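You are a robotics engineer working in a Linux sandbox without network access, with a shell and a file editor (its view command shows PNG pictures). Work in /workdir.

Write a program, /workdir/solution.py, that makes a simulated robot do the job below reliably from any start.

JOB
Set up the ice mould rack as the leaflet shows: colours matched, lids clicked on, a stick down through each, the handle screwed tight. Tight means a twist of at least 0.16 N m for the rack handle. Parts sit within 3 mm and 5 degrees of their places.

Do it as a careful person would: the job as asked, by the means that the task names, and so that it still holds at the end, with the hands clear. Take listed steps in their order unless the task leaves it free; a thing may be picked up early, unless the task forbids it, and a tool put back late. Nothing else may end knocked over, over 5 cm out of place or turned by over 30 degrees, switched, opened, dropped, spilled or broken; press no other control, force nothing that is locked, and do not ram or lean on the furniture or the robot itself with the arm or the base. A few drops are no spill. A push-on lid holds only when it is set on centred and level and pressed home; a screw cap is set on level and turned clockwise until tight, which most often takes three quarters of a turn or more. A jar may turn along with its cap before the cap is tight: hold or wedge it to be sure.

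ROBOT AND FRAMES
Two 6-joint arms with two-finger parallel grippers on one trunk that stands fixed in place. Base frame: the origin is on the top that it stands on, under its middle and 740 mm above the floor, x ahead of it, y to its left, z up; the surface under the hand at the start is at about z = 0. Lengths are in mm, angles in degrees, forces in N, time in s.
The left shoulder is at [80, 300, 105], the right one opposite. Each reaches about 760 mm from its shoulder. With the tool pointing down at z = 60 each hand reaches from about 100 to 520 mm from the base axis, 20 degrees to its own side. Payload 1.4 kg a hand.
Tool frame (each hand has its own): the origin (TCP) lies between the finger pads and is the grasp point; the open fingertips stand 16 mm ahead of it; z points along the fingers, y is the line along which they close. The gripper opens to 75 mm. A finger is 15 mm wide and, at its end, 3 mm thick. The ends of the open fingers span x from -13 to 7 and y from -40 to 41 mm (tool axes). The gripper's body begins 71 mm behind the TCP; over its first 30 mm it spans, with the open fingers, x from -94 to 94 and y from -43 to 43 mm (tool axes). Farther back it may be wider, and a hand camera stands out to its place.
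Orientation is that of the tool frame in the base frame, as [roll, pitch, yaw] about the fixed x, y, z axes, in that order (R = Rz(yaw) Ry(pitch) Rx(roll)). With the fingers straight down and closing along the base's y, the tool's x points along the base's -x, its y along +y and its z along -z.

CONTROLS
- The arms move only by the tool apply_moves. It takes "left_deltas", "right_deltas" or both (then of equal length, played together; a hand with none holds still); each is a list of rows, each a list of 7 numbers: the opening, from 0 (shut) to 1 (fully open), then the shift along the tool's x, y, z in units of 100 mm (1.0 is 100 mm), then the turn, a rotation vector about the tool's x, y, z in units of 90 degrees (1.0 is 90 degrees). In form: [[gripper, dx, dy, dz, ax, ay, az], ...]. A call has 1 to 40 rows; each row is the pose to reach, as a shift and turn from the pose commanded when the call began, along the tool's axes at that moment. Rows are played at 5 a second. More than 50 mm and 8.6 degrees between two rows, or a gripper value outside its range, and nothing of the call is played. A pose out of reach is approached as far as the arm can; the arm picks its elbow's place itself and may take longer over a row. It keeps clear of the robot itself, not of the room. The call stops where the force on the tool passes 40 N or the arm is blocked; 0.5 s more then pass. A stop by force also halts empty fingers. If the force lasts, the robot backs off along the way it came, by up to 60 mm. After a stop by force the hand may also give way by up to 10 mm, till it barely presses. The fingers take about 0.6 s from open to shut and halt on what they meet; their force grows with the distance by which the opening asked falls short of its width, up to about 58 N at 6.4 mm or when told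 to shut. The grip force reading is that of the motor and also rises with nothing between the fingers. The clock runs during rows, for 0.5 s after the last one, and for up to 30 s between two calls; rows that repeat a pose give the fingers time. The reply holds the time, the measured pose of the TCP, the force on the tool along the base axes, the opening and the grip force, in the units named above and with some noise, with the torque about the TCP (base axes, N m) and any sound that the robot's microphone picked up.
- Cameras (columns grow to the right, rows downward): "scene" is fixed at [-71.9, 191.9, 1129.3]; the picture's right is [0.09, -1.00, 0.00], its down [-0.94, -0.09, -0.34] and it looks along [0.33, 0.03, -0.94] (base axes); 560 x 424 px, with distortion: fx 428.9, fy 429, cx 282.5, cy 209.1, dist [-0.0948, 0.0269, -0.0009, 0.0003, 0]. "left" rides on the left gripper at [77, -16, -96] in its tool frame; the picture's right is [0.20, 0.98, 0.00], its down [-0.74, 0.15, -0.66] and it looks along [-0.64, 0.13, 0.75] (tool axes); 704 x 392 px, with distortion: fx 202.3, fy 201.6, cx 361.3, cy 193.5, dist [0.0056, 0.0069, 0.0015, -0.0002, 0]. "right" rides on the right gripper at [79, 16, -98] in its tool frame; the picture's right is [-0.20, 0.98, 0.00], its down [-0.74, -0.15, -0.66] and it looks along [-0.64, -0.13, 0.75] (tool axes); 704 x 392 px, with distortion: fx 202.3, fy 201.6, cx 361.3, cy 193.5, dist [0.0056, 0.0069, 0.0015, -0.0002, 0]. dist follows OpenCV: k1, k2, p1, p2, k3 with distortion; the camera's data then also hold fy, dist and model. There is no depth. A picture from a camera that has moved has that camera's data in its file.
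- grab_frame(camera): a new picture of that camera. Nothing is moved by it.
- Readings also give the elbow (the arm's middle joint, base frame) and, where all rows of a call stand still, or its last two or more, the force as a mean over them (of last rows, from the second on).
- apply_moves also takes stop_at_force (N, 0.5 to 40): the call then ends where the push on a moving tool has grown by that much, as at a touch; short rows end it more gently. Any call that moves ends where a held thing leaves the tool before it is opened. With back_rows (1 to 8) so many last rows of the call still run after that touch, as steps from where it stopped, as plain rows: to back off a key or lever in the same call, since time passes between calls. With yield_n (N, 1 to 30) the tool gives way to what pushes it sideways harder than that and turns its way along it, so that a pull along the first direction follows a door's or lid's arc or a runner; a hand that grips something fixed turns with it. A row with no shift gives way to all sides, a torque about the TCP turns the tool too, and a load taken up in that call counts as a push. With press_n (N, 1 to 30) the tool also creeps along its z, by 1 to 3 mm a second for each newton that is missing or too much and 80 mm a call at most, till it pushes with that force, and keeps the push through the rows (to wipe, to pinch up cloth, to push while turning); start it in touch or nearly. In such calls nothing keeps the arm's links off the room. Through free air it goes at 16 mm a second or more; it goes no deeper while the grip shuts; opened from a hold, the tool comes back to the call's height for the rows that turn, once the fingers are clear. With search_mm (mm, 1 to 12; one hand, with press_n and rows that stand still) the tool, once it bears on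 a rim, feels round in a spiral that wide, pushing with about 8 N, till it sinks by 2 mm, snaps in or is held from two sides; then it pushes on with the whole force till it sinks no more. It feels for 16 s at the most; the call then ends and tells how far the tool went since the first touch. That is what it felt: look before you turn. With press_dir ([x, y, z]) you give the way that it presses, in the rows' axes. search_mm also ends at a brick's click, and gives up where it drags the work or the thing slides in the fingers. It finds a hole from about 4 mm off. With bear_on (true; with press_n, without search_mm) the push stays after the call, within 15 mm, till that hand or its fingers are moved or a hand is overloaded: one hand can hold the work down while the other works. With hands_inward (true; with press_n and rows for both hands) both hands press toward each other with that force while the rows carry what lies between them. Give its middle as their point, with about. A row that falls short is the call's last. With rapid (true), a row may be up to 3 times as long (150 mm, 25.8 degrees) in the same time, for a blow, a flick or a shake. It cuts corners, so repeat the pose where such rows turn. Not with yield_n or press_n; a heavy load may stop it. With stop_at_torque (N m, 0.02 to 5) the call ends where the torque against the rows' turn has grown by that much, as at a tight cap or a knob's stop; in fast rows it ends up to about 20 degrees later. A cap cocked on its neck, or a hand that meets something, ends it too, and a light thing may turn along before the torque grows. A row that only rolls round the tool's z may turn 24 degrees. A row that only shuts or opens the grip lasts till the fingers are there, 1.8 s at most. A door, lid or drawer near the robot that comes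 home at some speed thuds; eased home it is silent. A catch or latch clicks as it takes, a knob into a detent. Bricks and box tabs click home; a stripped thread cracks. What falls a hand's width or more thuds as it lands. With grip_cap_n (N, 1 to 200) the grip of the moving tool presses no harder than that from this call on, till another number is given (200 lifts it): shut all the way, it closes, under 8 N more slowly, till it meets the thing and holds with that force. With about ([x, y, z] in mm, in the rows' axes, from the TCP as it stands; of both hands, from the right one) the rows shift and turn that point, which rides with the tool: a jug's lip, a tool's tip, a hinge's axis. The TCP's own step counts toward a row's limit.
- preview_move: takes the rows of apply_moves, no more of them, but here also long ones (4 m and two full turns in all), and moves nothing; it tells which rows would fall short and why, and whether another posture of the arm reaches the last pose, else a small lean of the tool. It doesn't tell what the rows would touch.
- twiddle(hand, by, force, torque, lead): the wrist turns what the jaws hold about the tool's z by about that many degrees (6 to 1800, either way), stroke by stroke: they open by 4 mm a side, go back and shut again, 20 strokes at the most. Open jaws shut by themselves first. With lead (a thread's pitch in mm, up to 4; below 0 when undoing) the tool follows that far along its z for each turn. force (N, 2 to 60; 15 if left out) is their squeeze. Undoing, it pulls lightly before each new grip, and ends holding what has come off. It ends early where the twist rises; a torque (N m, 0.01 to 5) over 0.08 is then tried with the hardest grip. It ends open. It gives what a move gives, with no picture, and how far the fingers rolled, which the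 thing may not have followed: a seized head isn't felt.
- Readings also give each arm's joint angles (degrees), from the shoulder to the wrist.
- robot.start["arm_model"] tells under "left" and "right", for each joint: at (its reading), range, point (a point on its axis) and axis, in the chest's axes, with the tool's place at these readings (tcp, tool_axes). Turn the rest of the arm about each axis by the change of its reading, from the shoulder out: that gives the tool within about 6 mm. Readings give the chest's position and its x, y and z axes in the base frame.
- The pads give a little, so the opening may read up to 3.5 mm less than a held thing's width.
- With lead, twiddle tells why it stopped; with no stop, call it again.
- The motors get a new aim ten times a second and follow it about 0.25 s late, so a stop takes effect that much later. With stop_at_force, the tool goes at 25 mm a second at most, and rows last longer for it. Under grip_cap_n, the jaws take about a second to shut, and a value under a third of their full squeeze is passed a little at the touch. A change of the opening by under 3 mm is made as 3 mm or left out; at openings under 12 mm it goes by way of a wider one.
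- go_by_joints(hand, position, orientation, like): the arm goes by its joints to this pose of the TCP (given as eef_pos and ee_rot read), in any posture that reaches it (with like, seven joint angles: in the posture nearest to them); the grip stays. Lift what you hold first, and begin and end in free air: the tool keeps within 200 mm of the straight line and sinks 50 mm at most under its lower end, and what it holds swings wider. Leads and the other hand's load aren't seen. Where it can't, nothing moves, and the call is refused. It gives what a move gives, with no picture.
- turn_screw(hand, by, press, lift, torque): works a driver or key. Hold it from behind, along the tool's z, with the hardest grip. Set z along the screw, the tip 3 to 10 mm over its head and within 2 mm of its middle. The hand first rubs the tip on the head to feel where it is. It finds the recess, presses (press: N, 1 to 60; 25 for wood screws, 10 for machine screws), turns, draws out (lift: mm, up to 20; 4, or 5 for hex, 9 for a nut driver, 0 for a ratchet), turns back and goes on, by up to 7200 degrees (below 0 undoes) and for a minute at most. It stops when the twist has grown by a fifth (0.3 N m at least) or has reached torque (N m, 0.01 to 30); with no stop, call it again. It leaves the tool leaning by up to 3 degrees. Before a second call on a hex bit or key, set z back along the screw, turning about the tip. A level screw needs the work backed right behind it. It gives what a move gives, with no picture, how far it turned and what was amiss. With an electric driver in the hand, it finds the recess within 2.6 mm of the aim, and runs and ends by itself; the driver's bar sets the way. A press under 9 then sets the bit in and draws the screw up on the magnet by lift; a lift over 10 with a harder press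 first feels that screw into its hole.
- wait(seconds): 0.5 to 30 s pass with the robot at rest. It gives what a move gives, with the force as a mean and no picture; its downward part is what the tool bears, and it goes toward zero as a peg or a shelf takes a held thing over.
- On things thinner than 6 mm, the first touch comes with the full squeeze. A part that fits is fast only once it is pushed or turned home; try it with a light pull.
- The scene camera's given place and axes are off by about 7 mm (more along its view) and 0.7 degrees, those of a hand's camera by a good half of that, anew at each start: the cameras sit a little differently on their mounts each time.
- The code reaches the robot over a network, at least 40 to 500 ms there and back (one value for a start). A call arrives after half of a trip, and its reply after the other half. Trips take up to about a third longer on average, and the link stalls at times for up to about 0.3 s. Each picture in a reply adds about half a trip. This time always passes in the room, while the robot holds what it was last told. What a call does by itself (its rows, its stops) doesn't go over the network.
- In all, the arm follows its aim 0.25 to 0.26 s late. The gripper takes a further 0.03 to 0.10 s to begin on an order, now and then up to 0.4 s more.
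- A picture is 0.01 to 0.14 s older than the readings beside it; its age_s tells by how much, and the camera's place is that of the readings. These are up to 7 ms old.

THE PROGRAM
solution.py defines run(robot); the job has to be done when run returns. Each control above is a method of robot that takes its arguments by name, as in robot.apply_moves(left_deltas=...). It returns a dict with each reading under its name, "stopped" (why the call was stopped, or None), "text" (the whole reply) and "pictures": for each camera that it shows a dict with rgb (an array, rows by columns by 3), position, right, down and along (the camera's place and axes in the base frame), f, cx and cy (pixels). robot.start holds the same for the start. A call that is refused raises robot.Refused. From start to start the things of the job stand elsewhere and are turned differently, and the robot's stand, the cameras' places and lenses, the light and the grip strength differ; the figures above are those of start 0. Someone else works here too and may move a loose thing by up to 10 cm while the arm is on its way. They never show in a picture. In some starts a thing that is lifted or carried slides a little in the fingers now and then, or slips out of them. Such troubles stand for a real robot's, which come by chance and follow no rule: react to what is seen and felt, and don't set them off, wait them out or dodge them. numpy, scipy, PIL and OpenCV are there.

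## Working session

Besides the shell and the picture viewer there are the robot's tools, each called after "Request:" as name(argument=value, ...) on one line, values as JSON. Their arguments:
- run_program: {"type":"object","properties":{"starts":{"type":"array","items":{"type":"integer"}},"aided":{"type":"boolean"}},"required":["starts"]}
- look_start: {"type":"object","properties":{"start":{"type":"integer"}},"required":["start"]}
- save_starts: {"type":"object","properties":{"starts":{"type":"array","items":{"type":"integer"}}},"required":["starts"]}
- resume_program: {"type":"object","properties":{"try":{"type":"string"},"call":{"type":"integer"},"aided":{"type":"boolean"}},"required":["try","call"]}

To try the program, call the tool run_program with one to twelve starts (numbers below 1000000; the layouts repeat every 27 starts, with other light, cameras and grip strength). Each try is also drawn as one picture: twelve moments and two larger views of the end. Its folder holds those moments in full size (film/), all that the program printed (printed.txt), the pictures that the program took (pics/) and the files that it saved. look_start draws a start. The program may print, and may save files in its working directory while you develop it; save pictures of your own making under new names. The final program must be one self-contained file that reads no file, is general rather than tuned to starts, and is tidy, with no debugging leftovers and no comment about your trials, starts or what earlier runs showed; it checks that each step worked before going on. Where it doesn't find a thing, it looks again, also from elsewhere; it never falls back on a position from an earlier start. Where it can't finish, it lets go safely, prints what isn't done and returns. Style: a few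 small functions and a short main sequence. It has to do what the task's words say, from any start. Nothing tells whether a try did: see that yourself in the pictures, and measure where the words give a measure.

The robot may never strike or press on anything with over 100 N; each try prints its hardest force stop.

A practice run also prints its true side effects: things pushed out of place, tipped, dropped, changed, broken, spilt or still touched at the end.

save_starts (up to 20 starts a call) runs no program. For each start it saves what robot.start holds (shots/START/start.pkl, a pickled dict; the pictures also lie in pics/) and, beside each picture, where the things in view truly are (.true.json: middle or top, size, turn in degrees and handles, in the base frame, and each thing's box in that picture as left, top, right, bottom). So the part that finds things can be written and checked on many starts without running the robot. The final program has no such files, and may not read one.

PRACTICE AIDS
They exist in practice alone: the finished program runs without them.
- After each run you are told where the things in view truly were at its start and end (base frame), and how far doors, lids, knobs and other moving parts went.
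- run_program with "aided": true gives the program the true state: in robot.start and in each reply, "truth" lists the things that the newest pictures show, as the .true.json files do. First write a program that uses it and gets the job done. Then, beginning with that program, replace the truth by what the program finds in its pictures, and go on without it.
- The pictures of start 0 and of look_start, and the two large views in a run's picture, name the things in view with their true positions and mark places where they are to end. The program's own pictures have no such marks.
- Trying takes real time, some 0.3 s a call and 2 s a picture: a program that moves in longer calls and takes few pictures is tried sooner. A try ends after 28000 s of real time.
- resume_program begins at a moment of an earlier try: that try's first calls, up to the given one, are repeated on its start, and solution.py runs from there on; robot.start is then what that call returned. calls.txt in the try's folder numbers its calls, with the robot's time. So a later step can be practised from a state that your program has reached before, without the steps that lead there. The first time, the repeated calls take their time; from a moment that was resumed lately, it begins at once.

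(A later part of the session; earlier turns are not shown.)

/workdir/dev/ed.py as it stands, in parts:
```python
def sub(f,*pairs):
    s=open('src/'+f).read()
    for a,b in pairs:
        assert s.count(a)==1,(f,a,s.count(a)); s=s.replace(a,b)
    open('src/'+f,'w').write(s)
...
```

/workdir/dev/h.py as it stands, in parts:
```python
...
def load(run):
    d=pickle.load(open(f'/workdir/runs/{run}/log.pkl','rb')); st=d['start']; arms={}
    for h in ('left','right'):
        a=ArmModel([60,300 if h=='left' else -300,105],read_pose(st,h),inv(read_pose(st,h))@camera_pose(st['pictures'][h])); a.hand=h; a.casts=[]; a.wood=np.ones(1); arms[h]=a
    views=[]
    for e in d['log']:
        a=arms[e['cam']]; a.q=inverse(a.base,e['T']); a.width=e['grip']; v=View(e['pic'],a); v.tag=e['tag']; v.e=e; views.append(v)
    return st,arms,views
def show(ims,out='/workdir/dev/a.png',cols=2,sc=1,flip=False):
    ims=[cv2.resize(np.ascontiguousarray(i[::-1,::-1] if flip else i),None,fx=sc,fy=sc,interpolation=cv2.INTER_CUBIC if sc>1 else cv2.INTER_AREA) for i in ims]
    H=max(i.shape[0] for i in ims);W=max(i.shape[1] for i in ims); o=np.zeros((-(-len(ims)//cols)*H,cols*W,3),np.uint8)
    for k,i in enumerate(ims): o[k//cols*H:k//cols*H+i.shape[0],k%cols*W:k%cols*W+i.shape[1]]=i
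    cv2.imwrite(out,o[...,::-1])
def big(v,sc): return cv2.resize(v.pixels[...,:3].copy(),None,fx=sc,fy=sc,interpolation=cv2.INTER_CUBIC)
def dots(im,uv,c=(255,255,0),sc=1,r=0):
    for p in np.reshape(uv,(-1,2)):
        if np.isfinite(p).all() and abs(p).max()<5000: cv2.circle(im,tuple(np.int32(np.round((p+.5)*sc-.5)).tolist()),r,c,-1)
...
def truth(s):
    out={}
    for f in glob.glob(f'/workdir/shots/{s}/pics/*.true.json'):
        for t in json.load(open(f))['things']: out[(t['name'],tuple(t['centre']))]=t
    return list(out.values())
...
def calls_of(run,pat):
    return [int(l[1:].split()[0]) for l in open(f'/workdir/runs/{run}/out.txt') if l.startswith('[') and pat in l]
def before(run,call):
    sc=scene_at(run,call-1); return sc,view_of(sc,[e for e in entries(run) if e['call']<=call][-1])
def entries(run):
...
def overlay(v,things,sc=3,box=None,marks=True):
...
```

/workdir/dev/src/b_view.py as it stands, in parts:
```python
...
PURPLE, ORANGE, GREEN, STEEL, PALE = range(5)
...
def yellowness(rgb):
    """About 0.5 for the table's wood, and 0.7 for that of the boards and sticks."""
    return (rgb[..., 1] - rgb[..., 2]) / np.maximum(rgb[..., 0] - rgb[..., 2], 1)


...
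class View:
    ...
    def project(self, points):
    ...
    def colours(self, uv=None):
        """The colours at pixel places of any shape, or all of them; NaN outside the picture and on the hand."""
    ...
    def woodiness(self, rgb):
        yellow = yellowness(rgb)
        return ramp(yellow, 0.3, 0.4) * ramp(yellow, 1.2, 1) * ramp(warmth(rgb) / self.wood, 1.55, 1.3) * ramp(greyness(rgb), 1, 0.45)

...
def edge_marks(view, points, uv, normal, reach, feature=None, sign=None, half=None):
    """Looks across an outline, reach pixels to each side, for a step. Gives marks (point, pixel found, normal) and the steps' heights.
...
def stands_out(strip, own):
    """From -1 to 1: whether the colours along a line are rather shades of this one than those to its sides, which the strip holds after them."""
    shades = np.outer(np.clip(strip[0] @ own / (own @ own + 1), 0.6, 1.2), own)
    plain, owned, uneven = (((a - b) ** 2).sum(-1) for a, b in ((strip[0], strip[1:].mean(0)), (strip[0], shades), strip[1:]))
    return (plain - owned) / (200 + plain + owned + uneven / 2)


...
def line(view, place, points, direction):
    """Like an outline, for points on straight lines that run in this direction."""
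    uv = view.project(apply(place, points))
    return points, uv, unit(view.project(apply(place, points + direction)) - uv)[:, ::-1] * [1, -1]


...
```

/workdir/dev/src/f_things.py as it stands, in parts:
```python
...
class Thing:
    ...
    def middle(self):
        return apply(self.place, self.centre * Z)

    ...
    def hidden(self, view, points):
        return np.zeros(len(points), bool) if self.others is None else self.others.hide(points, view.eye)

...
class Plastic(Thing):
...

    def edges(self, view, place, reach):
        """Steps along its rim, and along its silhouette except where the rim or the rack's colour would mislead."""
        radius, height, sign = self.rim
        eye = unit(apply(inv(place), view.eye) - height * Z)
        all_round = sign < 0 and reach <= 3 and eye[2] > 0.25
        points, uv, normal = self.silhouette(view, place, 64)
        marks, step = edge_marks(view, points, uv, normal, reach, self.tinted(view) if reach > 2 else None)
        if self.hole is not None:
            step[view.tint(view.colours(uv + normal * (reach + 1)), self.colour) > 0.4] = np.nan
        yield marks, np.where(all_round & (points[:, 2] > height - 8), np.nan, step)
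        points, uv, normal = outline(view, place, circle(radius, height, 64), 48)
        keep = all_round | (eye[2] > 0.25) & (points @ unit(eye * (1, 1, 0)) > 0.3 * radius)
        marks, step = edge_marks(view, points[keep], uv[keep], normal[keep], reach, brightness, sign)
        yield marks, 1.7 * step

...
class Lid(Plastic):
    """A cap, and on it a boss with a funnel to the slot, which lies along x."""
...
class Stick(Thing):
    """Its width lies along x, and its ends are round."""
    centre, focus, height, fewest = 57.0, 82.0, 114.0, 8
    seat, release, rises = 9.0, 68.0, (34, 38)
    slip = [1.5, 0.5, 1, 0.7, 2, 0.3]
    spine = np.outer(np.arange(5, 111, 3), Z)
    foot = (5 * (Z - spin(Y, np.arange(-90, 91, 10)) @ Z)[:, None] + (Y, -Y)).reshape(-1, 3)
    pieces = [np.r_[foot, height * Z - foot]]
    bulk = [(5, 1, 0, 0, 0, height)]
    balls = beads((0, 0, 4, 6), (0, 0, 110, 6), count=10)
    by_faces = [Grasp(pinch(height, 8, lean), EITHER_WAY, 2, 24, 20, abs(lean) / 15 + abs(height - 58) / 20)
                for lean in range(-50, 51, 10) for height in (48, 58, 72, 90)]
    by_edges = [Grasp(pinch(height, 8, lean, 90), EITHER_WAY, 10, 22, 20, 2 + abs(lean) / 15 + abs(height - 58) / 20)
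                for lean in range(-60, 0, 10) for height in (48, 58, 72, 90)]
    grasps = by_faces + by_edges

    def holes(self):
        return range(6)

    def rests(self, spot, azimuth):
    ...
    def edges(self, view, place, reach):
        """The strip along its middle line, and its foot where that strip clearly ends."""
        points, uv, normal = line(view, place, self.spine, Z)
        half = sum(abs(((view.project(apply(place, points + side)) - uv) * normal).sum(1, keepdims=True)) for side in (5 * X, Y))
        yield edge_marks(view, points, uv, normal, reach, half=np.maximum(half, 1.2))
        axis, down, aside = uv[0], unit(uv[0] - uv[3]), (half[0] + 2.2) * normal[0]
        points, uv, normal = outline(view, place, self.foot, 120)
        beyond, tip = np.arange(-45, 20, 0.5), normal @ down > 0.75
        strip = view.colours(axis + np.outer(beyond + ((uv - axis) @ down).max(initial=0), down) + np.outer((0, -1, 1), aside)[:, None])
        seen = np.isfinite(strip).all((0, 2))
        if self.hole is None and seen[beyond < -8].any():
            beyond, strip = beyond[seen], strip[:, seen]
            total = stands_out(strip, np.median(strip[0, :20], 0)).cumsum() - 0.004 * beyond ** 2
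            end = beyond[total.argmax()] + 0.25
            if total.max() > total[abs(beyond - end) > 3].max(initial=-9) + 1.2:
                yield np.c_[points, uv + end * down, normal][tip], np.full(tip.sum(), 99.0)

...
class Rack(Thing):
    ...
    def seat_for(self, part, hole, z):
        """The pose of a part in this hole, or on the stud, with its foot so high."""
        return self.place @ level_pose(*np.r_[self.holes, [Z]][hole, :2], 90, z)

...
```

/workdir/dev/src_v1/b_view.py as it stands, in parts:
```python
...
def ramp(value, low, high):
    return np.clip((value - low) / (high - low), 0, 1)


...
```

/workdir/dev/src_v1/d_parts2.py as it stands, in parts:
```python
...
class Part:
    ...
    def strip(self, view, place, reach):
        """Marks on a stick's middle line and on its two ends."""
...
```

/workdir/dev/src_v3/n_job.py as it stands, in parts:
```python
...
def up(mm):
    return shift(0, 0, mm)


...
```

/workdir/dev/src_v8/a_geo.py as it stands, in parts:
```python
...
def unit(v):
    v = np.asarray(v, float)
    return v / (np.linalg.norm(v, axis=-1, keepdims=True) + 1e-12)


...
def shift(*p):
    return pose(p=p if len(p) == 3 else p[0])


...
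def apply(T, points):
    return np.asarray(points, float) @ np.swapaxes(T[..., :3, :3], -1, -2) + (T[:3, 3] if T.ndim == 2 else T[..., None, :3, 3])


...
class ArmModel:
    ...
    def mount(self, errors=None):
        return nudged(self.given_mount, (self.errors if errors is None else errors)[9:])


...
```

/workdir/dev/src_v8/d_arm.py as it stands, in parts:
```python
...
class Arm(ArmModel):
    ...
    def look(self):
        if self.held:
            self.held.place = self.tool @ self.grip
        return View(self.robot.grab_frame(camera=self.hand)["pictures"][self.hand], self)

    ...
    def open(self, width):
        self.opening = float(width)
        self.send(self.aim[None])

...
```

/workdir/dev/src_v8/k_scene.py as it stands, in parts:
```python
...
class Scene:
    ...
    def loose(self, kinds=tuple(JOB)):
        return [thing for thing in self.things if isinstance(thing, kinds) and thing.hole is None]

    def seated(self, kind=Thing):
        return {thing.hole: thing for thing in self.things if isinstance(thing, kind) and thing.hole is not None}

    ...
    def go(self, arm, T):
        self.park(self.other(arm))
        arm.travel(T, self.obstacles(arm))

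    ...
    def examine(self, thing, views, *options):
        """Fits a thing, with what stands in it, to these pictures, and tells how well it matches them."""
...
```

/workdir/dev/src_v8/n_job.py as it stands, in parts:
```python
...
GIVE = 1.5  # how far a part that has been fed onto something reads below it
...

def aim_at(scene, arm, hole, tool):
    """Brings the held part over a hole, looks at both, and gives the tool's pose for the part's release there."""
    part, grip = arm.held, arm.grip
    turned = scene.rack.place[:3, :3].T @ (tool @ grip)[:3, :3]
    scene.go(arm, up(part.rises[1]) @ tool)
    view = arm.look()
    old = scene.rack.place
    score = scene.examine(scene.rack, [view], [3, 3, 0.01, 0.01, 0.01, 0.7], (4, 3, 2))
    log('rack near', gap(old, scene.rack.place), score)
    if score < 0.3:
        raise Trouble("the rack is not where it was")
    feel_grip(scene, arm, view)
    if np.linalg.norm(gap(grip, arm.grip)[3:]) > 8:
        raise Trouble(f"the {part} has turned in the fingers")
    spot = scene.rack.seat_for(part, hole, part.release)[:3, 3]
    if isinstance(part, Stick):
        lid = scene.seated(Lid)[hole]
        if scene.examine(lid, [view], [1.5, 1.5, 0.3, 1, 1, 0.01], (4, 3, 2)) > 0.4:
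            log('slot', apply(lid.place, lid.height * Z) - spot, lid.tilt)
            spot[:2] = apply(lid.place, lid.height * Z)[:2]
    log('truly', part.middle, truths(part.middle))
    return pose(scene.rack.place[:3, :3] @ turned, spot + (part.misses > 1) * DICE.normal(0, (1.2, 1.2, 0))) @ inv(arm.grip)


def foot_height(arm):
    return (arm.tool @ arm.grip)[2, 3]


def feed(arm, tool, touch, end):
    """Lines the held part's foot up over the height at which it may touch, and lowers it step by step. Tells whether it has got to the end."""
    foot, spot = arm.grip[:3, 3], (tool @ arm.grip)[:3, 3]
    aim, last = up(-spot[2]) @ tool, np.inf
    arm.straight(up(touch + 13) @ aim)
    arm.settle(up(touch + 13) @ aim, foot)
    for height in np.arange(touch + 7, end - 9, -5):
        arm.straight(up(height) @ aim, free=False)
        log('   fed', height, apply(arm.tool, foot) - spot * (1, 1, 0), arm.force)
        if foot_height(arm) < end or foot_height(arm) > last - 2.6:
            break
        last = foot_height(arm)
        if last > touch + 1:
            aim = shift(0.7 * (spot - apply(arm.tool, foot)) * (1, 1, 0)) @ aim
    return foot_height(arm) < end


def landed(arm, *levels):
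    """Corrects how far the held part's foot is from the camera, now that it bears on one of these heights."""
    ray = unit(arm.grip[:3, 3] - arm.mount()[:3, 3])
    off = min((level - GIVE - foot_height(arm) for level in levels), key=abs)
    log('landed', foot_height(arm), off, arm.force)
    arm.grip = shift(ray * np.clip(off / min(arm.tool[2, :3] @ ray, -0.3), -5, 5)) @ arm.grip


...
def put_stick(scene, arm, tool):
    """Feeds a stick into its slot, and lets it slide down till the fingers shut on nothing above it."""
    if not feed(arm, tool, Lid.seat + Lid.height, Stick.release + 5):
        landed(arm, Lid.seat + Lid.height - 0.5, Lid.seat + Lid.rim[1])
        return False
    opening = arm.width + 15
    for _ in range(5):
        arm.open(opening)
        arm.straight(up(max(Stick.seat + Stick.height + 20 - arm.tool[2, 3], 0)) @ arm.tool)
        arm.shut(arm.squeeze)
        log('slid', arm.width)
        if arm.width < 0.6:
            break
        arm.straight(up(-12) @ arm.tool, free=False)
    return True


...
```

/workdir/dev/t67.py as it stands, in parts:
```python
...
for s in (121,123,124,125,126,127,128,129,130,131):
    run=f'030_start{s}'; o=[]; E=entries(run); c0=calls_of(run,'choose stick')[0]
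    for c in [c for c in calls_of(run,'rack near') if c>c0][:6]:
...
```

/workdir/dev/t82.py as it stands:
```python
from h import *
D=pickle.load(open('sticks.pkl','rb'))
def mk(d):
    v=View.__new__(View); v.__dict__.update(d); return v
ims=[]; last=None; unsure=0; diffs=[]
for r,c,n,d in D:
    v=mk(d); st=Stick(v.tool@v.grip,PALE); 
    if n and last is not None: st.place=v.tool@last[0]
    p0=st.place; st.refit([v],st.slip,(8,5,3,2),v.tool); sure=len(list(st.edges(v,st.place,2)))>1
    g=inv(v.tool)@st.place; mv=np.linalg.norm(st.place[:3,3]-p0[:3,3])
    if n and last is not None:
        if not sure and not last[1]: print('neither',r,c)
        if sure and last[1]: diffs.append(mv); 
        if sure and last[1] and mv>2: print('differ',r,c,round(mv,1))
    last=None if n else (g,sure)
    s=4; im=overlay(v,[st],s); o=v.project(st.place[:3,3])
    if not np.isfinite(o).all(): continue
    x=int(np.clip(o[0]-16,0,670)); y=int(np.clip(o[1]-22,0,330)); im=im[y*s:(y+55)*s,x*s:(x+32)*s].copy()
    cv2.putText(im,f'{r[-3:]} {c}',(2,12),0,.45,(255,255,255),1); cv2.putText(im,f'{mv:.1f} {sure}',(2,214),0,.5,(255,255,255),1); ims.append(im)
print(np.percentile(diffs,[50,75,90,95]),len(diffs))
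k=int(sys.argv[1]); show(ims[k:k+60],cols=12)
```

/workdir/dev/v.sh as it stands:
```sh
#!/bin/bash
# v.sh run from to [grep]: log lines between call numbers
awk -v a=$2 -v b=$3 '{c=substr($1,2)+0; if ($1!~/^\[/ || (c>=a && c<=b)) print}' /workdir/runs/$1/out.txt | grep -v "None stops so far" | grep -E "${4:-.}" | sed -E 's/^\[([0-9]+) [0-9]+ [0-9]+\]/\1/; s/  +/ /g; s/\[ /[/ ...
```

View /workdir/dev/a.png

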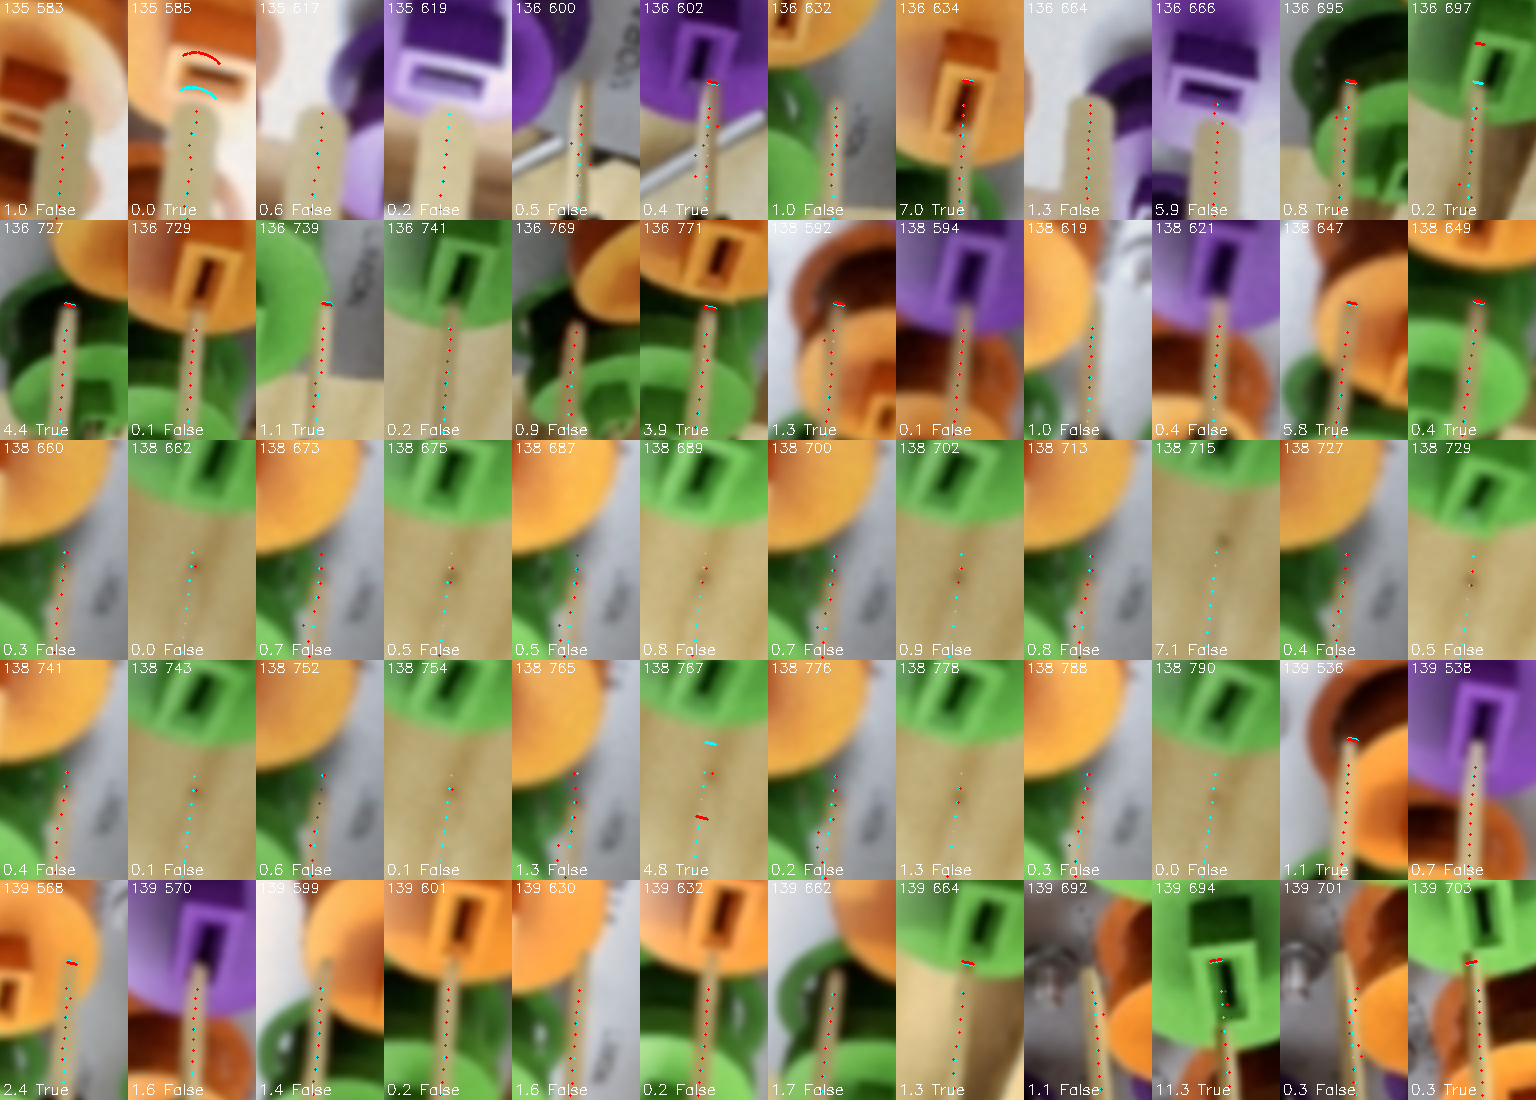

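```bash
cd /workdir/dev; sed -i 's/own @ own + 1), 0.6, 1.2)/own @ own + 1), 0.8, 1.15)/' src/b_view.py; python3 t82.py 60 | tail -22 | tr '\n' ';'; cat > t83.py <<'E'
from h import *
rows=[]; ims=[]
for s in (132,133,135,136,139,143,141,142):
    run=f'032_start{s}'; E=entries(run); c0=calls_of(run,'choose stick')[0]; c1=calls_of(run,'PLACED stick')[-1]
    if s==141: c1=500
    if s==142: c1=560
    for e in [e for e in E if c0<e['call']<c1]:
        sc,v=before(run,e['call']); 
        if sc.examine(sc.rack,[v],[4,4,.01,.01,.01,1])<.5: continue
        for hole in range(6):
            st=Stick(sc.rack.seat_for(Stick,hole,9),PALE); st.hole=hole; d=apply(st.place,100*Z)-v.eye
            ang=np.degrees(np.arccos(-unit(d)[2]))
            if np.linalg.norm(d)>230 or ang<14 or ang>50: continue
            if v.part is not None and np.linalg.norm((v.part.middle-st.middle)[:2])<40: continue
            pts,uv,n=line(v,st.place,np.outer(np.arange(90,111,2),Z),Z)
            half=sum(abs(((v.project(apply(st.place,pts+side))-uv)*n).sum(1,keepdims=True)) for side in (5*X,Y))
            best=0; ok=False
            for off in np.arange(-3,3.1,.5):
                c,a,b=(v.colours(uv+n*(off+k*(half+2))) for k in (0,-1,1))
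                con=np.minimum(np.linalg.norm(c-a,axis=1),np.linalg.norm(c-b,axis=1))
                sco=(v.woodiness(c)*ramp(yellowness(c),.45,.58)*ramp(con,12,35)); 
                if np.isfinite(sco).all(): ok=True; best=max(best,sco.mean())
            if not ok: continue
            has=hole in sc.seated(Stick); rows.append((has,best,hole//2,half.mean(),ang,s,e['call']))
            if (has and best<.4) or (not has and best>.2):
                im=big(v,3); dots(im,uv[[0,-1]],(255,0,0),3,1); o=uv.mean(0); x=int(np.clip(o[0]-20,0,664)); y=int(np.clip(o[1]-25,0,342)); im=im[y*3:(y+50)*3,x*3:(x+40)*3].copy()
                cv2.putText(im,f'{s} {has} {best:.2f}',(2,12),0,.4,(255,255,255),1); ims.append(im)
R=np.array(rows,float)
for has in (1,0):
    for c in range(3):
        m=(R[:,0]==has)&(R[:,2]==c); print(has,c,m.sum(),np.percentile(R[m,1],[0,5,25,50,75,95,100]))
print(len(ims)); show(ims[:48],cols=12)
E
python3 t83.py
```

```text
neither 032_start138 621;neither 032_start138 662;neither 032_start138 675;neither 032_start138 689;neither 032_start138 702;neither 032_start138 715;neither 032_start138 729;neither 032_start138 743;neither 032_start138 754;neither 032_start138 778;neither 032_start138 790;neither 032_start139 632;neither 032_start139 694;differ 032_start141 451 8.7;neither 032_start141 512;neither 032_start142 492;neither 032_start143 705;differ 032_start143 736 2.6;differ 031_start123 417 7.8;neither 031_start123 476;neither 031_start123 508;[0.66 0.92 3.18 6.96] 29;1 0 32 [0.13 0.24 0.6  0.75 0.99 1.   1.  ]
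1 1 34 [0.56 0.6  0.69 0.78 0.92 1.   1.  ]
1 2 7 [0.77 0.81 0.93 1.   1.   1.   1.  ]
0 0 39 [0.   0.   0.   0.   0.02 0.06 0.18]
0 1 46 [0.   0.   0.   0.01 0.04 0.16 0.45]
0 2 36 [0.   0.   0.   0.02 0.06 0.3  0.37]
10
```

View /workdir/dev/a.png

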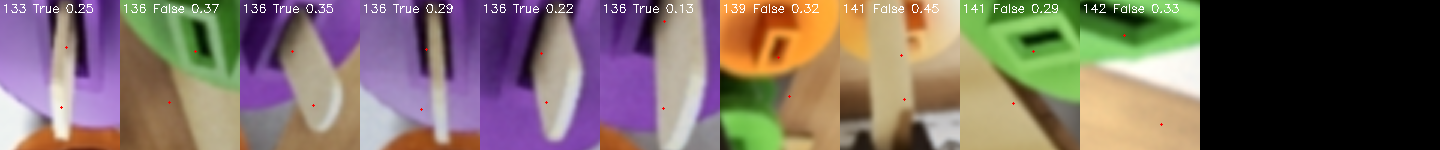

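```bash
cd /workdir/dev; cat > /tmp/e.py <<'E'
from ed import *
sub('f_things.py',
('''        points, uv, normal = line(view, place, self.spine, Z)
        half = sum(abs(((view.project(apply(place, points + side)) - uv) * normal).sum(1, keepdims=True)) for side in (5 * X, Y))
        yield edge_marks(view, points, uv, normal, reach, half=np.maximum(half, 1.2))
''','''        uv, normal, half = self.strip(view, place)
        yield edge_marks(view, self.spine, uv, normal, reach, half=half)
'''),
('''    def edges(self, view, place, reach):
        """The strip along its middle line, and''','''    def strip(self, view, place):
        """Its middle line in a picture: the pixels, the normals, and half its width there."""
        _, uv, normal = line(view, place, self.spine, Z)
        half = sum(abs(((view.project(apply(place, self.spine + side)) - uv) * normal).sum(1, keepdims=True)) for side in (5 * X, Y))
        return uv, normal, np.maximum(half, 1.2)

    def colouring(self, view):
        """How much of it is pale, and unlike what lies to both sides."""
        uv, normal, half = (column[~self.hidden(view, apply(self.place, self.spine))] for column in self.strip(view, self.place))
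        middle, *flanks = (view.colours(uv + side * (half + 2) * normal) for side in (0, -1, 1))
        r, g, b = middle.T
        pale = ramp(r - b, 0, 12) * ramp(r - g, -8, 0) * ramp(b / (r + 1), 0.4, 0.52)
        scores = pale * ramp(np.linalg.norm(middle - flanks, axis=-1).min(0), 10, 30)
        return np.nanmean(scores) if np.isfinite(scores).sum() > 4 else None

    def edges(self, view, place, reach):
        """The strip along its middle line, and'''),
('initial=-9) + 1.2','initial=-9) + 1'),
('abs(lean) / 15 + abs(height - 58) / 20)\n                for lean in range(-50, 51, 10)','abs(lean) / 15 + max(lean, 0) / 4 + abs(height - 58) / 20)\n                for lean in range(-50, 51, 10)'),
)
sub('n_job.py',
('''def aim_at(scene, arm, hole, tool):''','''def hover(scene, arm, tool):
    """Brings the held part over the place of its release; a stick so that the camera has its foot against the plain top of the lid."""
    over = up(arm.held.rises[1]) @ tool
    if isinstance(arm.held, Stick):
        foot, eye = apply(over, [arm.grip[:3, 3], arm.mount()[:3, 3]])
        back = (foot - eye) * (1, 1, 0) * (foot[2] - Lid.seat - Lid.rim[1]) / (foot - eye)[2]
        for side in np.array([-17, 17]) * arm.side * (-1) ** arm.held.misses:
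            with suppress(NoWay):
                return scene.go(arm, shift(back + side * unit(over[:3, 1] * (1, 1, 0))) @ over)
    scene.go(arm, over)


def aim_at(scene, arm, hole, tool):'''),
('''    scene.go(arm, up(part.rises[1]) @ tool)
    view = arm.look()
    old = scene.rack''','''    hover(scene, arm, tool)
    view = arm.look()
    old = scene.rack'''),
('if foot_height(arm) < end or foot_height(arm) > last - 2.6:','if foot_height(arm) < end or foot_height(arm) > max(last - 2.6, height + 4):'),
('''def landed(arm, *levels):
    """Corrects how far the held part's foot is from the camera, now that it bears on one of these heights."""
    ray = unit(arm.grip[:3, 3] - arm.mount()[:3, 3])
    off = min((level - GIVE - foot_height(arm) for level in levels), key=abs)
''','''def landed(arm, level):
    """Corrects how far the held part's foot is from the camera, now that it bears on something this high."""
    ray, off = unit(arm.grip[:3, 3] - arm.mount()[:3, 3]), level - GIVE - foot_height(arm)
'''),
('''        landed(arm, Lid.seat + Lid.height - 0.5, Lid.seat + Lid.rim[1])
''','''        if foot_height(arm) > Lid.seat + Lid.height - 6:
            landed(arm, Lid.seat + Lid.height - 1)
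'''),
)
E
PYTHONPATH=. python3 /tmp/e.py; cat > t84.py <<'E'
from h import *
rows=[]; ims=[]
for s in (132,133,135,136,139,143,141,142):
    run=f'032_start{s}'; E=entries(run); c0=calls_of(run,'choose stick')[0]; c1=calls_of(run,'PLACED stick')[-1]
    if s==141: c1=500
    if s==142: c1=560
    for e in [e for e in E if c0<e['call']<c1]:
        sc,v=before(run,e['call']); 
        if sc.examine(sc.rack,[v],[4,4,.01,.01,.01,1])<.5: continue
        for hole in range(6):
            has=hole in sc.seated(Stick)
            st=sc.seated(Stick).get(hole) or Stick(sc.rack.seat_for(Stick,hole,9),PALE); st.hole=hole; d=apply(st.place,100*Z)-v.eye
            ang=np.degrees(np.arccos(-unit(d)[2]))
            if np.linalg.norm(d)>230 or ang<14 or ang>42: continue
            if v.part is not None and np.linalg.norm((v.part.middle-st.middle)[:2])<40: continue
            best=sc.examine(st,[v],[1.5,1.5,2,1,1,.01]); col=st.colouring(v)
            if col is None: continue
            rows.append((has,best,hole//2,col,ang,s,e['call']))
R=np.array(rows,float)
for has in (1,0):
    for c in range(3):
        m=(R[:,0]==has)&(R[:,2]==c); print(has,c,m.sum(),np.percentile(R[m,1],[0,5,25,50,75,95,100]),np.percentile(R[m,3],[0,5,25,50,75,95,100]))
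E
python3 t84.py
```

```text
1 0 28 [0.12 0.62 0.87 0.94 1.   1.   1.  ] [0.77 0.84 0.89 1.   1.   1.   1.  ]
1 1 26 [0.14 0.15 0.25 0.51 0.96 1.   1.  ] [0.11 0.12 0.22 0.57 0.91 1.   1.  ]
1 2 3 [0.1  0.16 0.4  0.71 0.8  0.88 0.9 ] [0.1  0.14 0.32 0.55 0.76 0.92 0.96]
0 0 30 [0.   0.   0.   0.   0.   0.03 0.14] [0.   0.   0.   0.   0.   0.1  0.24]
0 1 27 [0.   0.   0.   0.   0.   0.04 0.04] [0.   0.   0.   0.   0.   0.15 0.15]
0 2 19 [0.   0.   0.   0.01 0.03 0.04 0.04] [0.   0.   0.   0.02 0.08 0.1  0.13]
```

```bash
cd /workdir/dev; sed -i 's|ramp(r - g, -8, 0) \* ramp(b / (r + 1), 0.4, 0.52)|ramp(r - g, -30, -15) * ramp(b / (r + 1), 0.25, 0.38)|' src/f_things.py; python3 t84.py; cat src/c_room.py src/h_table.py
```

```text
1 0 28 [0.12 0.62 0.87 0.94 1.   1.   1.  ] [0.77 0.87 1.   1.   1.   1.   1.  ]
1 1 26 [0.53 0.62 0.8  0.9  0.99 1.   1.  ] [0.75 0.76 0.82 0.92 1.   1.   1.  ]
1 2 3 [0.69 0.71 0.79 0.9  0.9  0.9  0.9 ] [0.69 0.72 0.83 0.98 0.99 1.   1.  ]
0 0 30 [0.   0.   0.   0.   0.   0.03 0.14] [0.   0.   0.   0.   0.   0.1  0.25]
0 1 27 [0.   0.   0.01 0.04 0.07 0.13 0.15] [0.   0.   0.02 0.07 0.13 0.22 0.27]
0 2 19 [0.   0.   0.   0.02 0.04 0.06 0.1 ] [0.   0.   0.   0.03 0.12 0.15 0.21]


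# ---------------------------------------------------------------- what stands in the way

# A solid is a box with rounded upright edges, given in the axes of the thing that it belongs to:
# half its length, half its width, the rounding's radius at its foot and at its top, its foot and its top.
MAST = [(shift(0, 0, 0), solid) for solid in ((0, 0, 52, 52, 0, 60), (0, 0, 30, 30, 60, 900))]
BOARD = 8.0  # the thickness of the boards on the table


def beads(*knots, count):
    """Balls (x, y, z, radius) evenly along each stretch between these."""
    return np.vstack([np.linspace(a, b, count, endpoint=False) for a, b in zip(knots, knots[1:])] + [knots[-1:]])


FINGER = np.vstack([beads((tip, 1.5, 14.5, 1.5), (waist, 4, -7, 4), (root, 14, -55, 13), count=4)
                    for tip, waist, root in ((3.5, 3, -4), (0.5, -6, -18), (-2.5, -15, -32), (-5.5, -24, -46))]
                   + [beads((-62, 15, -64, 15), (-80, 15, -64, 15), count=1)])
BODY = np.vstack([beads((-79, y, -79, 21), (-13, y, -79, 21), count=3) for y in (-32, -11, 11, 32)]
                 + [beads((-44, 0, -110, 36), (-44, 0, -180, 38), count=3), [(-84, 0, -112, 28)]])
CAMERA = beads((86, 17, -106, 32), (60, 14, -130, 20), (-5, 0, -135, 20), count=2)


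# The hand as the robot sees it when it stops it short of the arm's own base and upper arm: three balls on a finger, and the rest.
GUARD = np.array([(1, 2, 5, 27), (-4, 15, -60, 33), (-43, 1, -58, 46),
                  (91, -16, -110, 29), (83, -30, -110, 28), (-27, 2, -79, 61), (-49, -1, -173, 53), (38, -9, -114, 24)], float)


def moved_balls(T, balls):
    centres = apply(T, balls[:, :3])
    return np.concatenate([centres, np.broadcast_to(balls[:, 3:], centres.shape[:-1] + (1,))], -1)


def link_solid(start, end, radius):
    along = unit(end - start)
    across = unit(np.cross(along, (0.3, 0.5, 0.8)))
    return pose(np.c_[across, np.cross(along, across), along], start), (0, 0, radius, radius, -0.7 * radius, np.linalg.norm(end - start) + 0.7 * radius)


class Obstacles:
    """Solids, each with its pose, and the clutter on the table, to measure distances from."""

    FAR = 30.0

    def __init__(self, solids, clutter=None):
        self.places, self.sizes = (np.array(column, float) for column in zip(*solids))
        self.middles = self.places[:, :3, 3] + self.places[:, :3, 2] * self.sizes[:, 4:].mean(1, keepdims=True)
        halves = np.c_[self.sizes[:, :2] + self.sizes[:, 2:4].max(1, keepdims=True), np.diff(self.sizes[:, 4:]) / 2]
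        self.bounds = (abs(self.places[:, :3, :3]) @ halves[..., None])[..., 0]
        self.clutter = clutter

    def distance(self, points, within):
        """How far each point is from the nearest solid, where that is within so far."""
        flat = points.reshape(-1, 3)
        least = np.full(len(flat), float(within))
        near = (self.middles + self.bounds > flat.min(0, initial=9999) - within) & (self.middles - self.bounds < flat.max(0, initial=-9999) + within)
        for n in np.flatnonzero(near.all(1)):
            half_x, half_y, low_radius, top_radius, low, top = self.sizes[n]
            x, y, z = self.places[n, :3, :3].T @ (flat - self.places[n, :3, 3]).T
            x, y, beyond = np.maximum(abs(x) - half_x, 0), np.maximum(abs(y) - half_y, 0), np.maximum(low - z, z - top)
            aside = np.sqrt(x * x + y * y) - low_radius - (top_radius - low_radius) * ramp(z, low, top)
            least = np.minimum(least, np.where((aside > 0) & (beyond > 0), np.sqrt(aside ** 2 + beyond ** 2), np.maximum(aside, beyond)))
        return least.reshape(points.shape[:-1])

    def clearance(self, balls):
        """For each row of balls, the least distance to a solid, the clutter or the table, up to FAR."""
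        least = np.minimum(self.distance(balls[..., :3], self.FAR + 45), balls[..., 2] - np.minimum(2 * balls[..., 3] - 3, BOARD))
        if self.clutter is not None:
            least = np.minimum(least, self.clutter.distance(balls[..., :3]))
        return np.minimum(least - balls[..., 3], self.FAR).min(-1)

    def hide(self, points, eye):
        """Which of the points a solid hides from the eye, or nearly."""
        depths = np.r_[5:60:4, 60:170:7]
        rays = points[:, None] + unit(eye - points)[:, None] * depths[:, None]
        return (self.distance(rays, 4) < np.minimum(depths / 5, 3)).any(1)


class Table:
    """A map of the table: where its wood is bare, where boards lie, and how high the rest is."""

    CELL, CORNER, SIZE, LEVELS = 10, np.array([-150, -850, 4]), (90, 175), 8

    def __init__(self, views):
        self.points = self.CORNER + self.CELL * grid(*map(range, (*self.SIZE, self.LEVELS)))
        wood, seen = np.zeros((2, *self.points.shape[:-1]))
        pale = np.zeros(self.SIZE)
        for view in views:
            near = np.linalg.norm(self.points[:, :, 0] - view.eye, axis=-1) < 600
            rgb = view.at(self.points[near])
            woody = view.woodiness(rgb)
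            wood[near] += woody > 0.5
            seen[near] += np.isfinite(woody)
            pale[near] += view.tint(rgb[:, 0], PALE) > 0.5
        self.seen = seen[..., 0] > 0
        self.taken = np.cumprod((wood < 2) & (wood < 0.3 * seen), -1) > 0
        self.bare = self.seen & ~self.taken[..., 0]
        self.board = ndimage.median_filter(pale > 0.5 * wood[..., 0], 3)
        self.field = None

    def share_bare(self, points):
        cells = (points - self.CORNER)[..., :2] / self.CELL
        return ndimage.map_coordinates(np.float32(self.bare), np.moveaxis(cells, -1, 0), order=1).mean(-1)

    def flat(self, points):
        """Whether the table is bare and of one height under these points."""
        cells = tuple(np.round((points - self.CORNER)[:, :2] / self.CELL).astype(int).T)
        return self.bare[cells].all() and len(set(self.board[cells])) == 1

    def leaflet(self, views, rack):
        """The leaflet as a solid. It is white at its sides, and leans back from a straight foot that faces the rack from behind it."""
        front, behind = (grid(depths, range(-165, 166, 15), [0]).reshape(-1, 3) for depths in ((-25, -8), (8, 25, 45)))
        feet = pose(spin(Z, np.arange(-20, 21, 2))[:, None], rack[:3, 3] + grid(range(110, 380, 5), range(-160, 161, 20), [0]).reshape(-1, 3))
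        score = self.share_bare(apply(feet, front)) - self.share_bare(apply(feet, behind))
        sheet = feet[np.unravel_index(score.argmax(), score.shape)] @ pose(spin(Y, 13))
        across = np.arange(-350, 351, 5)
        grey = np.concatenate([greyness(view.at(apply(sheet, grid([0], across, (20, 45, 70))[0]))) for view in views], 1)
        grey = np.nansum(grey, 1) / (np.isfinite(grey).sum(1) + 1)
        middle = max(range(-110, 111, 5), key=lambda middle: grey @ np.interp(abs(across - middle), [170, 190, 205, 215, 240], [0.2, 1, 1, -1, 0]))
        return sheet @ shift(8, middle, 0), (8, 213, 0, 0, 0, 330)

    def forget(self, known):
        """Leaves out of the clutter what stands at or near these obstacles."""
        self.taken[known.distance(self.points[:, :, 1], 40) < 32] = False
        clutter = self.taken & self.taken[..., 1:2]
        self.field = (ndimage.distance_transform_edt(~np.pad(clutter, ((0, 0), (0, 0), (0, 9)))) - 0.5) * self.CELL

    def distance(self, points):
        """How far each point is from the clutter."""
        cells = np.clip(np.round((points - self.CORNER) / self.CELL), 0, np.array(self.field.shape) - 1).astype(int)
        return self.field[cells[..., 0], cells[..., 1], cells[..., 2]]

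    def spots(self, known, radius):
        """Flat bare spots this wide that are clear of the known obstacles, the roomiest first and well apart."""
        room = np.maximum(*(ndimage.distance_transform_edt(self.bare & (self.board == board)) for board in (True, False))) * self.CELL
        room = np.minimum(room, known.distance(self.points[:, :, 1], 90) - 15)
        chosen = []
        for cell in sorted(map(tuple, np.argwhere(room > radius)), key=lambda cell: -room[cell]):
            spot = np.r_[self.points[cell][0, :2], BOARD * self.board[cell]]
            if all(np.linalg.norm(spot - other) > 55 for other in chosen):
                chosen.append(spot)
        return chosen
```

```bash
cd /workdir/dev; cat > t85.py <<'E'
from h import *
for s in (133,137,140):
    print(s, [(t['name'].split()[-2:],t['centre']) for t in truth(s%27) if any(k in t['name'] for k in ('lid','handle')) and 'centre' in t])
E
python3 t85.py; W=220 ./v.sh 032_start137 0 402 "green lid|gone|reloc" | tail -12; echo; W=200 ./v.sh 032_start140 340 400 | grep -v " fed" | head -30; ls /workdir/runs/032_start137 | head -5
```

```text
133 [(['mould', 'lid'], [219.0, -125.0, 19.0]), (['mould', 'lid'], [323.0, -15.0, 21.0]), (['mould', 'lid'], [451.0, -87.0, 17.0])]
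137 [(['mould', 'lid'], [215.0, -155.0, 17.0]), (['mould', 'lid'], [323.0, -15.0, 21.0]), (['mould', 'lid'], [441.0, 108.0, 17.0])]
140 [(['mould', 'lid'], [78.0, 158.0, 13.0]), (['mould', 'lid'], [323.0, -15.0, 21.0]), (['mould', 'lid'], [420.0, 146.0, 13.0])]
80 orange lid [76 103 15] t2 1.00 | green lid [323 -91 16] t0 0.98 | purple lid [323 -14 18] t1 0.98 | orange mould [47 550 42] t0 0.95 | orange mould [417 610 44] t1 0.90 | purple mould [239 434 49] t1 0.88 | purple mou
333 choose green lid [322.5 -90.8 15.8] 0.49 left 7 4
336 check green lid [323.8 -92.8 19. ] 1.15 0.91
336 choose green lid [323.7 -92.2 20.3] 0.47 left 6 5
338 hover green lid [2.4 -2. -0.6 -0.5 -0.5 3.5] 0.83
350 deliver green lid 5 [-38.3 -16.6 123.8 62.6 -8.4 54.5]
366 PLACED green lid 5 [-0. -0.5 1.1 0.5 -0.1 0. ] 0.89 mould [236, 183, 41] y-166 t0
398 choose green lid [533. -30.2 7.4] 0.74 right 15 None
401 check green lid [530. -28.8 2.6] 3.65 0.85
401 no way green lid [530. -28.8 3.4]

343 >> apply_moves None heard: snap
343 pressed 32 [-1.1 4. -4.7] [0.2 -0.3 21.5]
348 PLACED orange lid 3 [-0.7 -0.4 1. 0.4 -0.3 0. ] 0.90 mould [245, 249, 41] y-94 t0 | lid [245, 249, 81] y-90 t0
348 choose purple lid [78.1 157.8 10.8] 0.90 left 8 0
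350 check purple lid [78.4 156.1 9.9] 2.09 0.64
350 choose purple lid [78.7 156.3 7.9] 6.06 left 9 0
352 hover purple lid [-0.6 -0.4 2. 3.8 1.7 -2.1] 0.74
354 >> apply_moves None left hand out of reach, approached as far as the arm can: row 1 (row 1: the arm would meet the robot's body; short by 9.0 mm and 0.0 degrees)
354 TROUBLE the arm fell short
354 choose green lid [495.4 -30.9 8.2] 0.22 right 15 5
357 check green lid [492.4 -27.5 6.4] 1.84 0.79
357 choose purple lid [79.5 155.7 10. ] 2.01 left 9 0
360 check purple lid [78.7 156. 9.3] 2.70 0.60
360 choose purple lid [79.4 155.9 7.2] 6.66 left 9 0
362 hover purple lid [-0.2 -0.1 2.6 4.5 0.8 -1.3] 0.74
363 >> apply_moves None left hand out of reach, approached as far as the arm can: row 1 (row 1: the arm would meet the robot's body; short by 5.0 mm and 2.0 degrees)
363 TROUBLE the arm fell short
363 choose purple lid [79.9 155.6 9.8] 2.09 left 9 0
365 check purple lid [79.4 156.3 9.1] 3.46 0.61
365 choose purple lid [79.9 156.3 7.8] 6.50 left 9 0
367 hover purple lid [-1. 0.6 2.3 4.1 1.2 1.4] 0.75
371 >> apply_moves None left hand out of reach, approached as far as the arm can: row 1 (row 1: the arm would meet the robot's body; short by 9.0 mm and 1.0 degrees)
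371 TROUBLE the arm fell short
371 choose purple lid [79.5 155.5 10.1] 2.51 left 9 0
373 check purple lid [79.2 156.2 9.6] 2.21 0.63
373 choose purple lid [80.2 156.2 7.2] 6.43 left 9 0
375 hover purple lid [-0.8 0.9 2.9 4. 1.3 -1.6] 0.74
380 >> apply_moves None left hand out of reach, approached as far as the arm can: row 1 (row 1: the arm would meet the robot's body; short by 9.0 mm and 1.0 degrees)
380 TROUBLE the arm fell short
380 choose purple lid [79.4 155.7 10. ] 2.46 left 9 0
calls.txt
cp107.pkl
cp109.pkl
cp134.pkl
cp136.pkl
```

```bash
cd /workdir/runs/032_start137; ls | grep -v "^cp" ; ls pics | sed -n 100,104p; cd /workdir/dev; cat > t86.py <<'E'
from h import *
ims=[]
for run,call,pt in (('032_start137',401,(530,-29)),('032_start140',357,(492,-27)),('032_start140',350,(78,156)),('032_start140',352,(78,156))):
    sc,v=before(run,call); lid=min(sc.loose(Lid),key=lambda l:np.linalg.norm(l.middle[:2]-pt))
    p0=lid.middle; s=sc.examine(lid,[v]); print(run,call,p0,lid.middle,lid.tilt,s,'eye',v.eye,v.q)
    f=v.e['file'].replace('.png','.true.json')
    if os.path.exists(f): print([(t['name'],t['centre'],t.get('tilt')) for t in json.load(open(f))['things'] if 'centre' in t and np.hypot(*(np.array(t['centre'][:2])-pt))<20])
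    ims.append(overlay(v,[lid],4,(lid.middle,130,100)))
show(ims,cols=2)
E
python3 t86.py
```

```text
calls.txt
film
film.png
out.txt
pics
printed.txt
solution.py
views.pkl
166_left.png
168_left.json
168_left.png
177_left.json
177_left.png
032_start137 401 [533.03 -30.23   7.42] [530.   -28.76   2.56] 3.653746608394679 0.8450924544057347 eye [500.19  25.65 203.71] [22.51 53.97 32.59 83.23  3.3  99.01]
032_start140 357 [495.43 -30.94   8.24] [492.41 -27.52   6.43] 1.8369153274285972 0.7916936577711826 eye [465.82  25.17 201.67] [24.34 43.19 53.33 75.25  0.77 99.44]
032_start140 350 [ 78.08 157.8   10.82] [ 78.38 156.14   9.89] 2.092215421173106 0.6419701140416468 eye [ 21.37 145.88 196.75] [-62.03 -26.63 131.15  73.94  -2.19 -61.79]
032_start140 352 [ 78.75 156.29   7.92] [ 78.26 155.81  12.33] 1.0678095057166885 0.8326314833791638 eye [ -6.33 162.   141.12] [-77.01 -24.83 139.96  62.45   4.49 -60.52]
```

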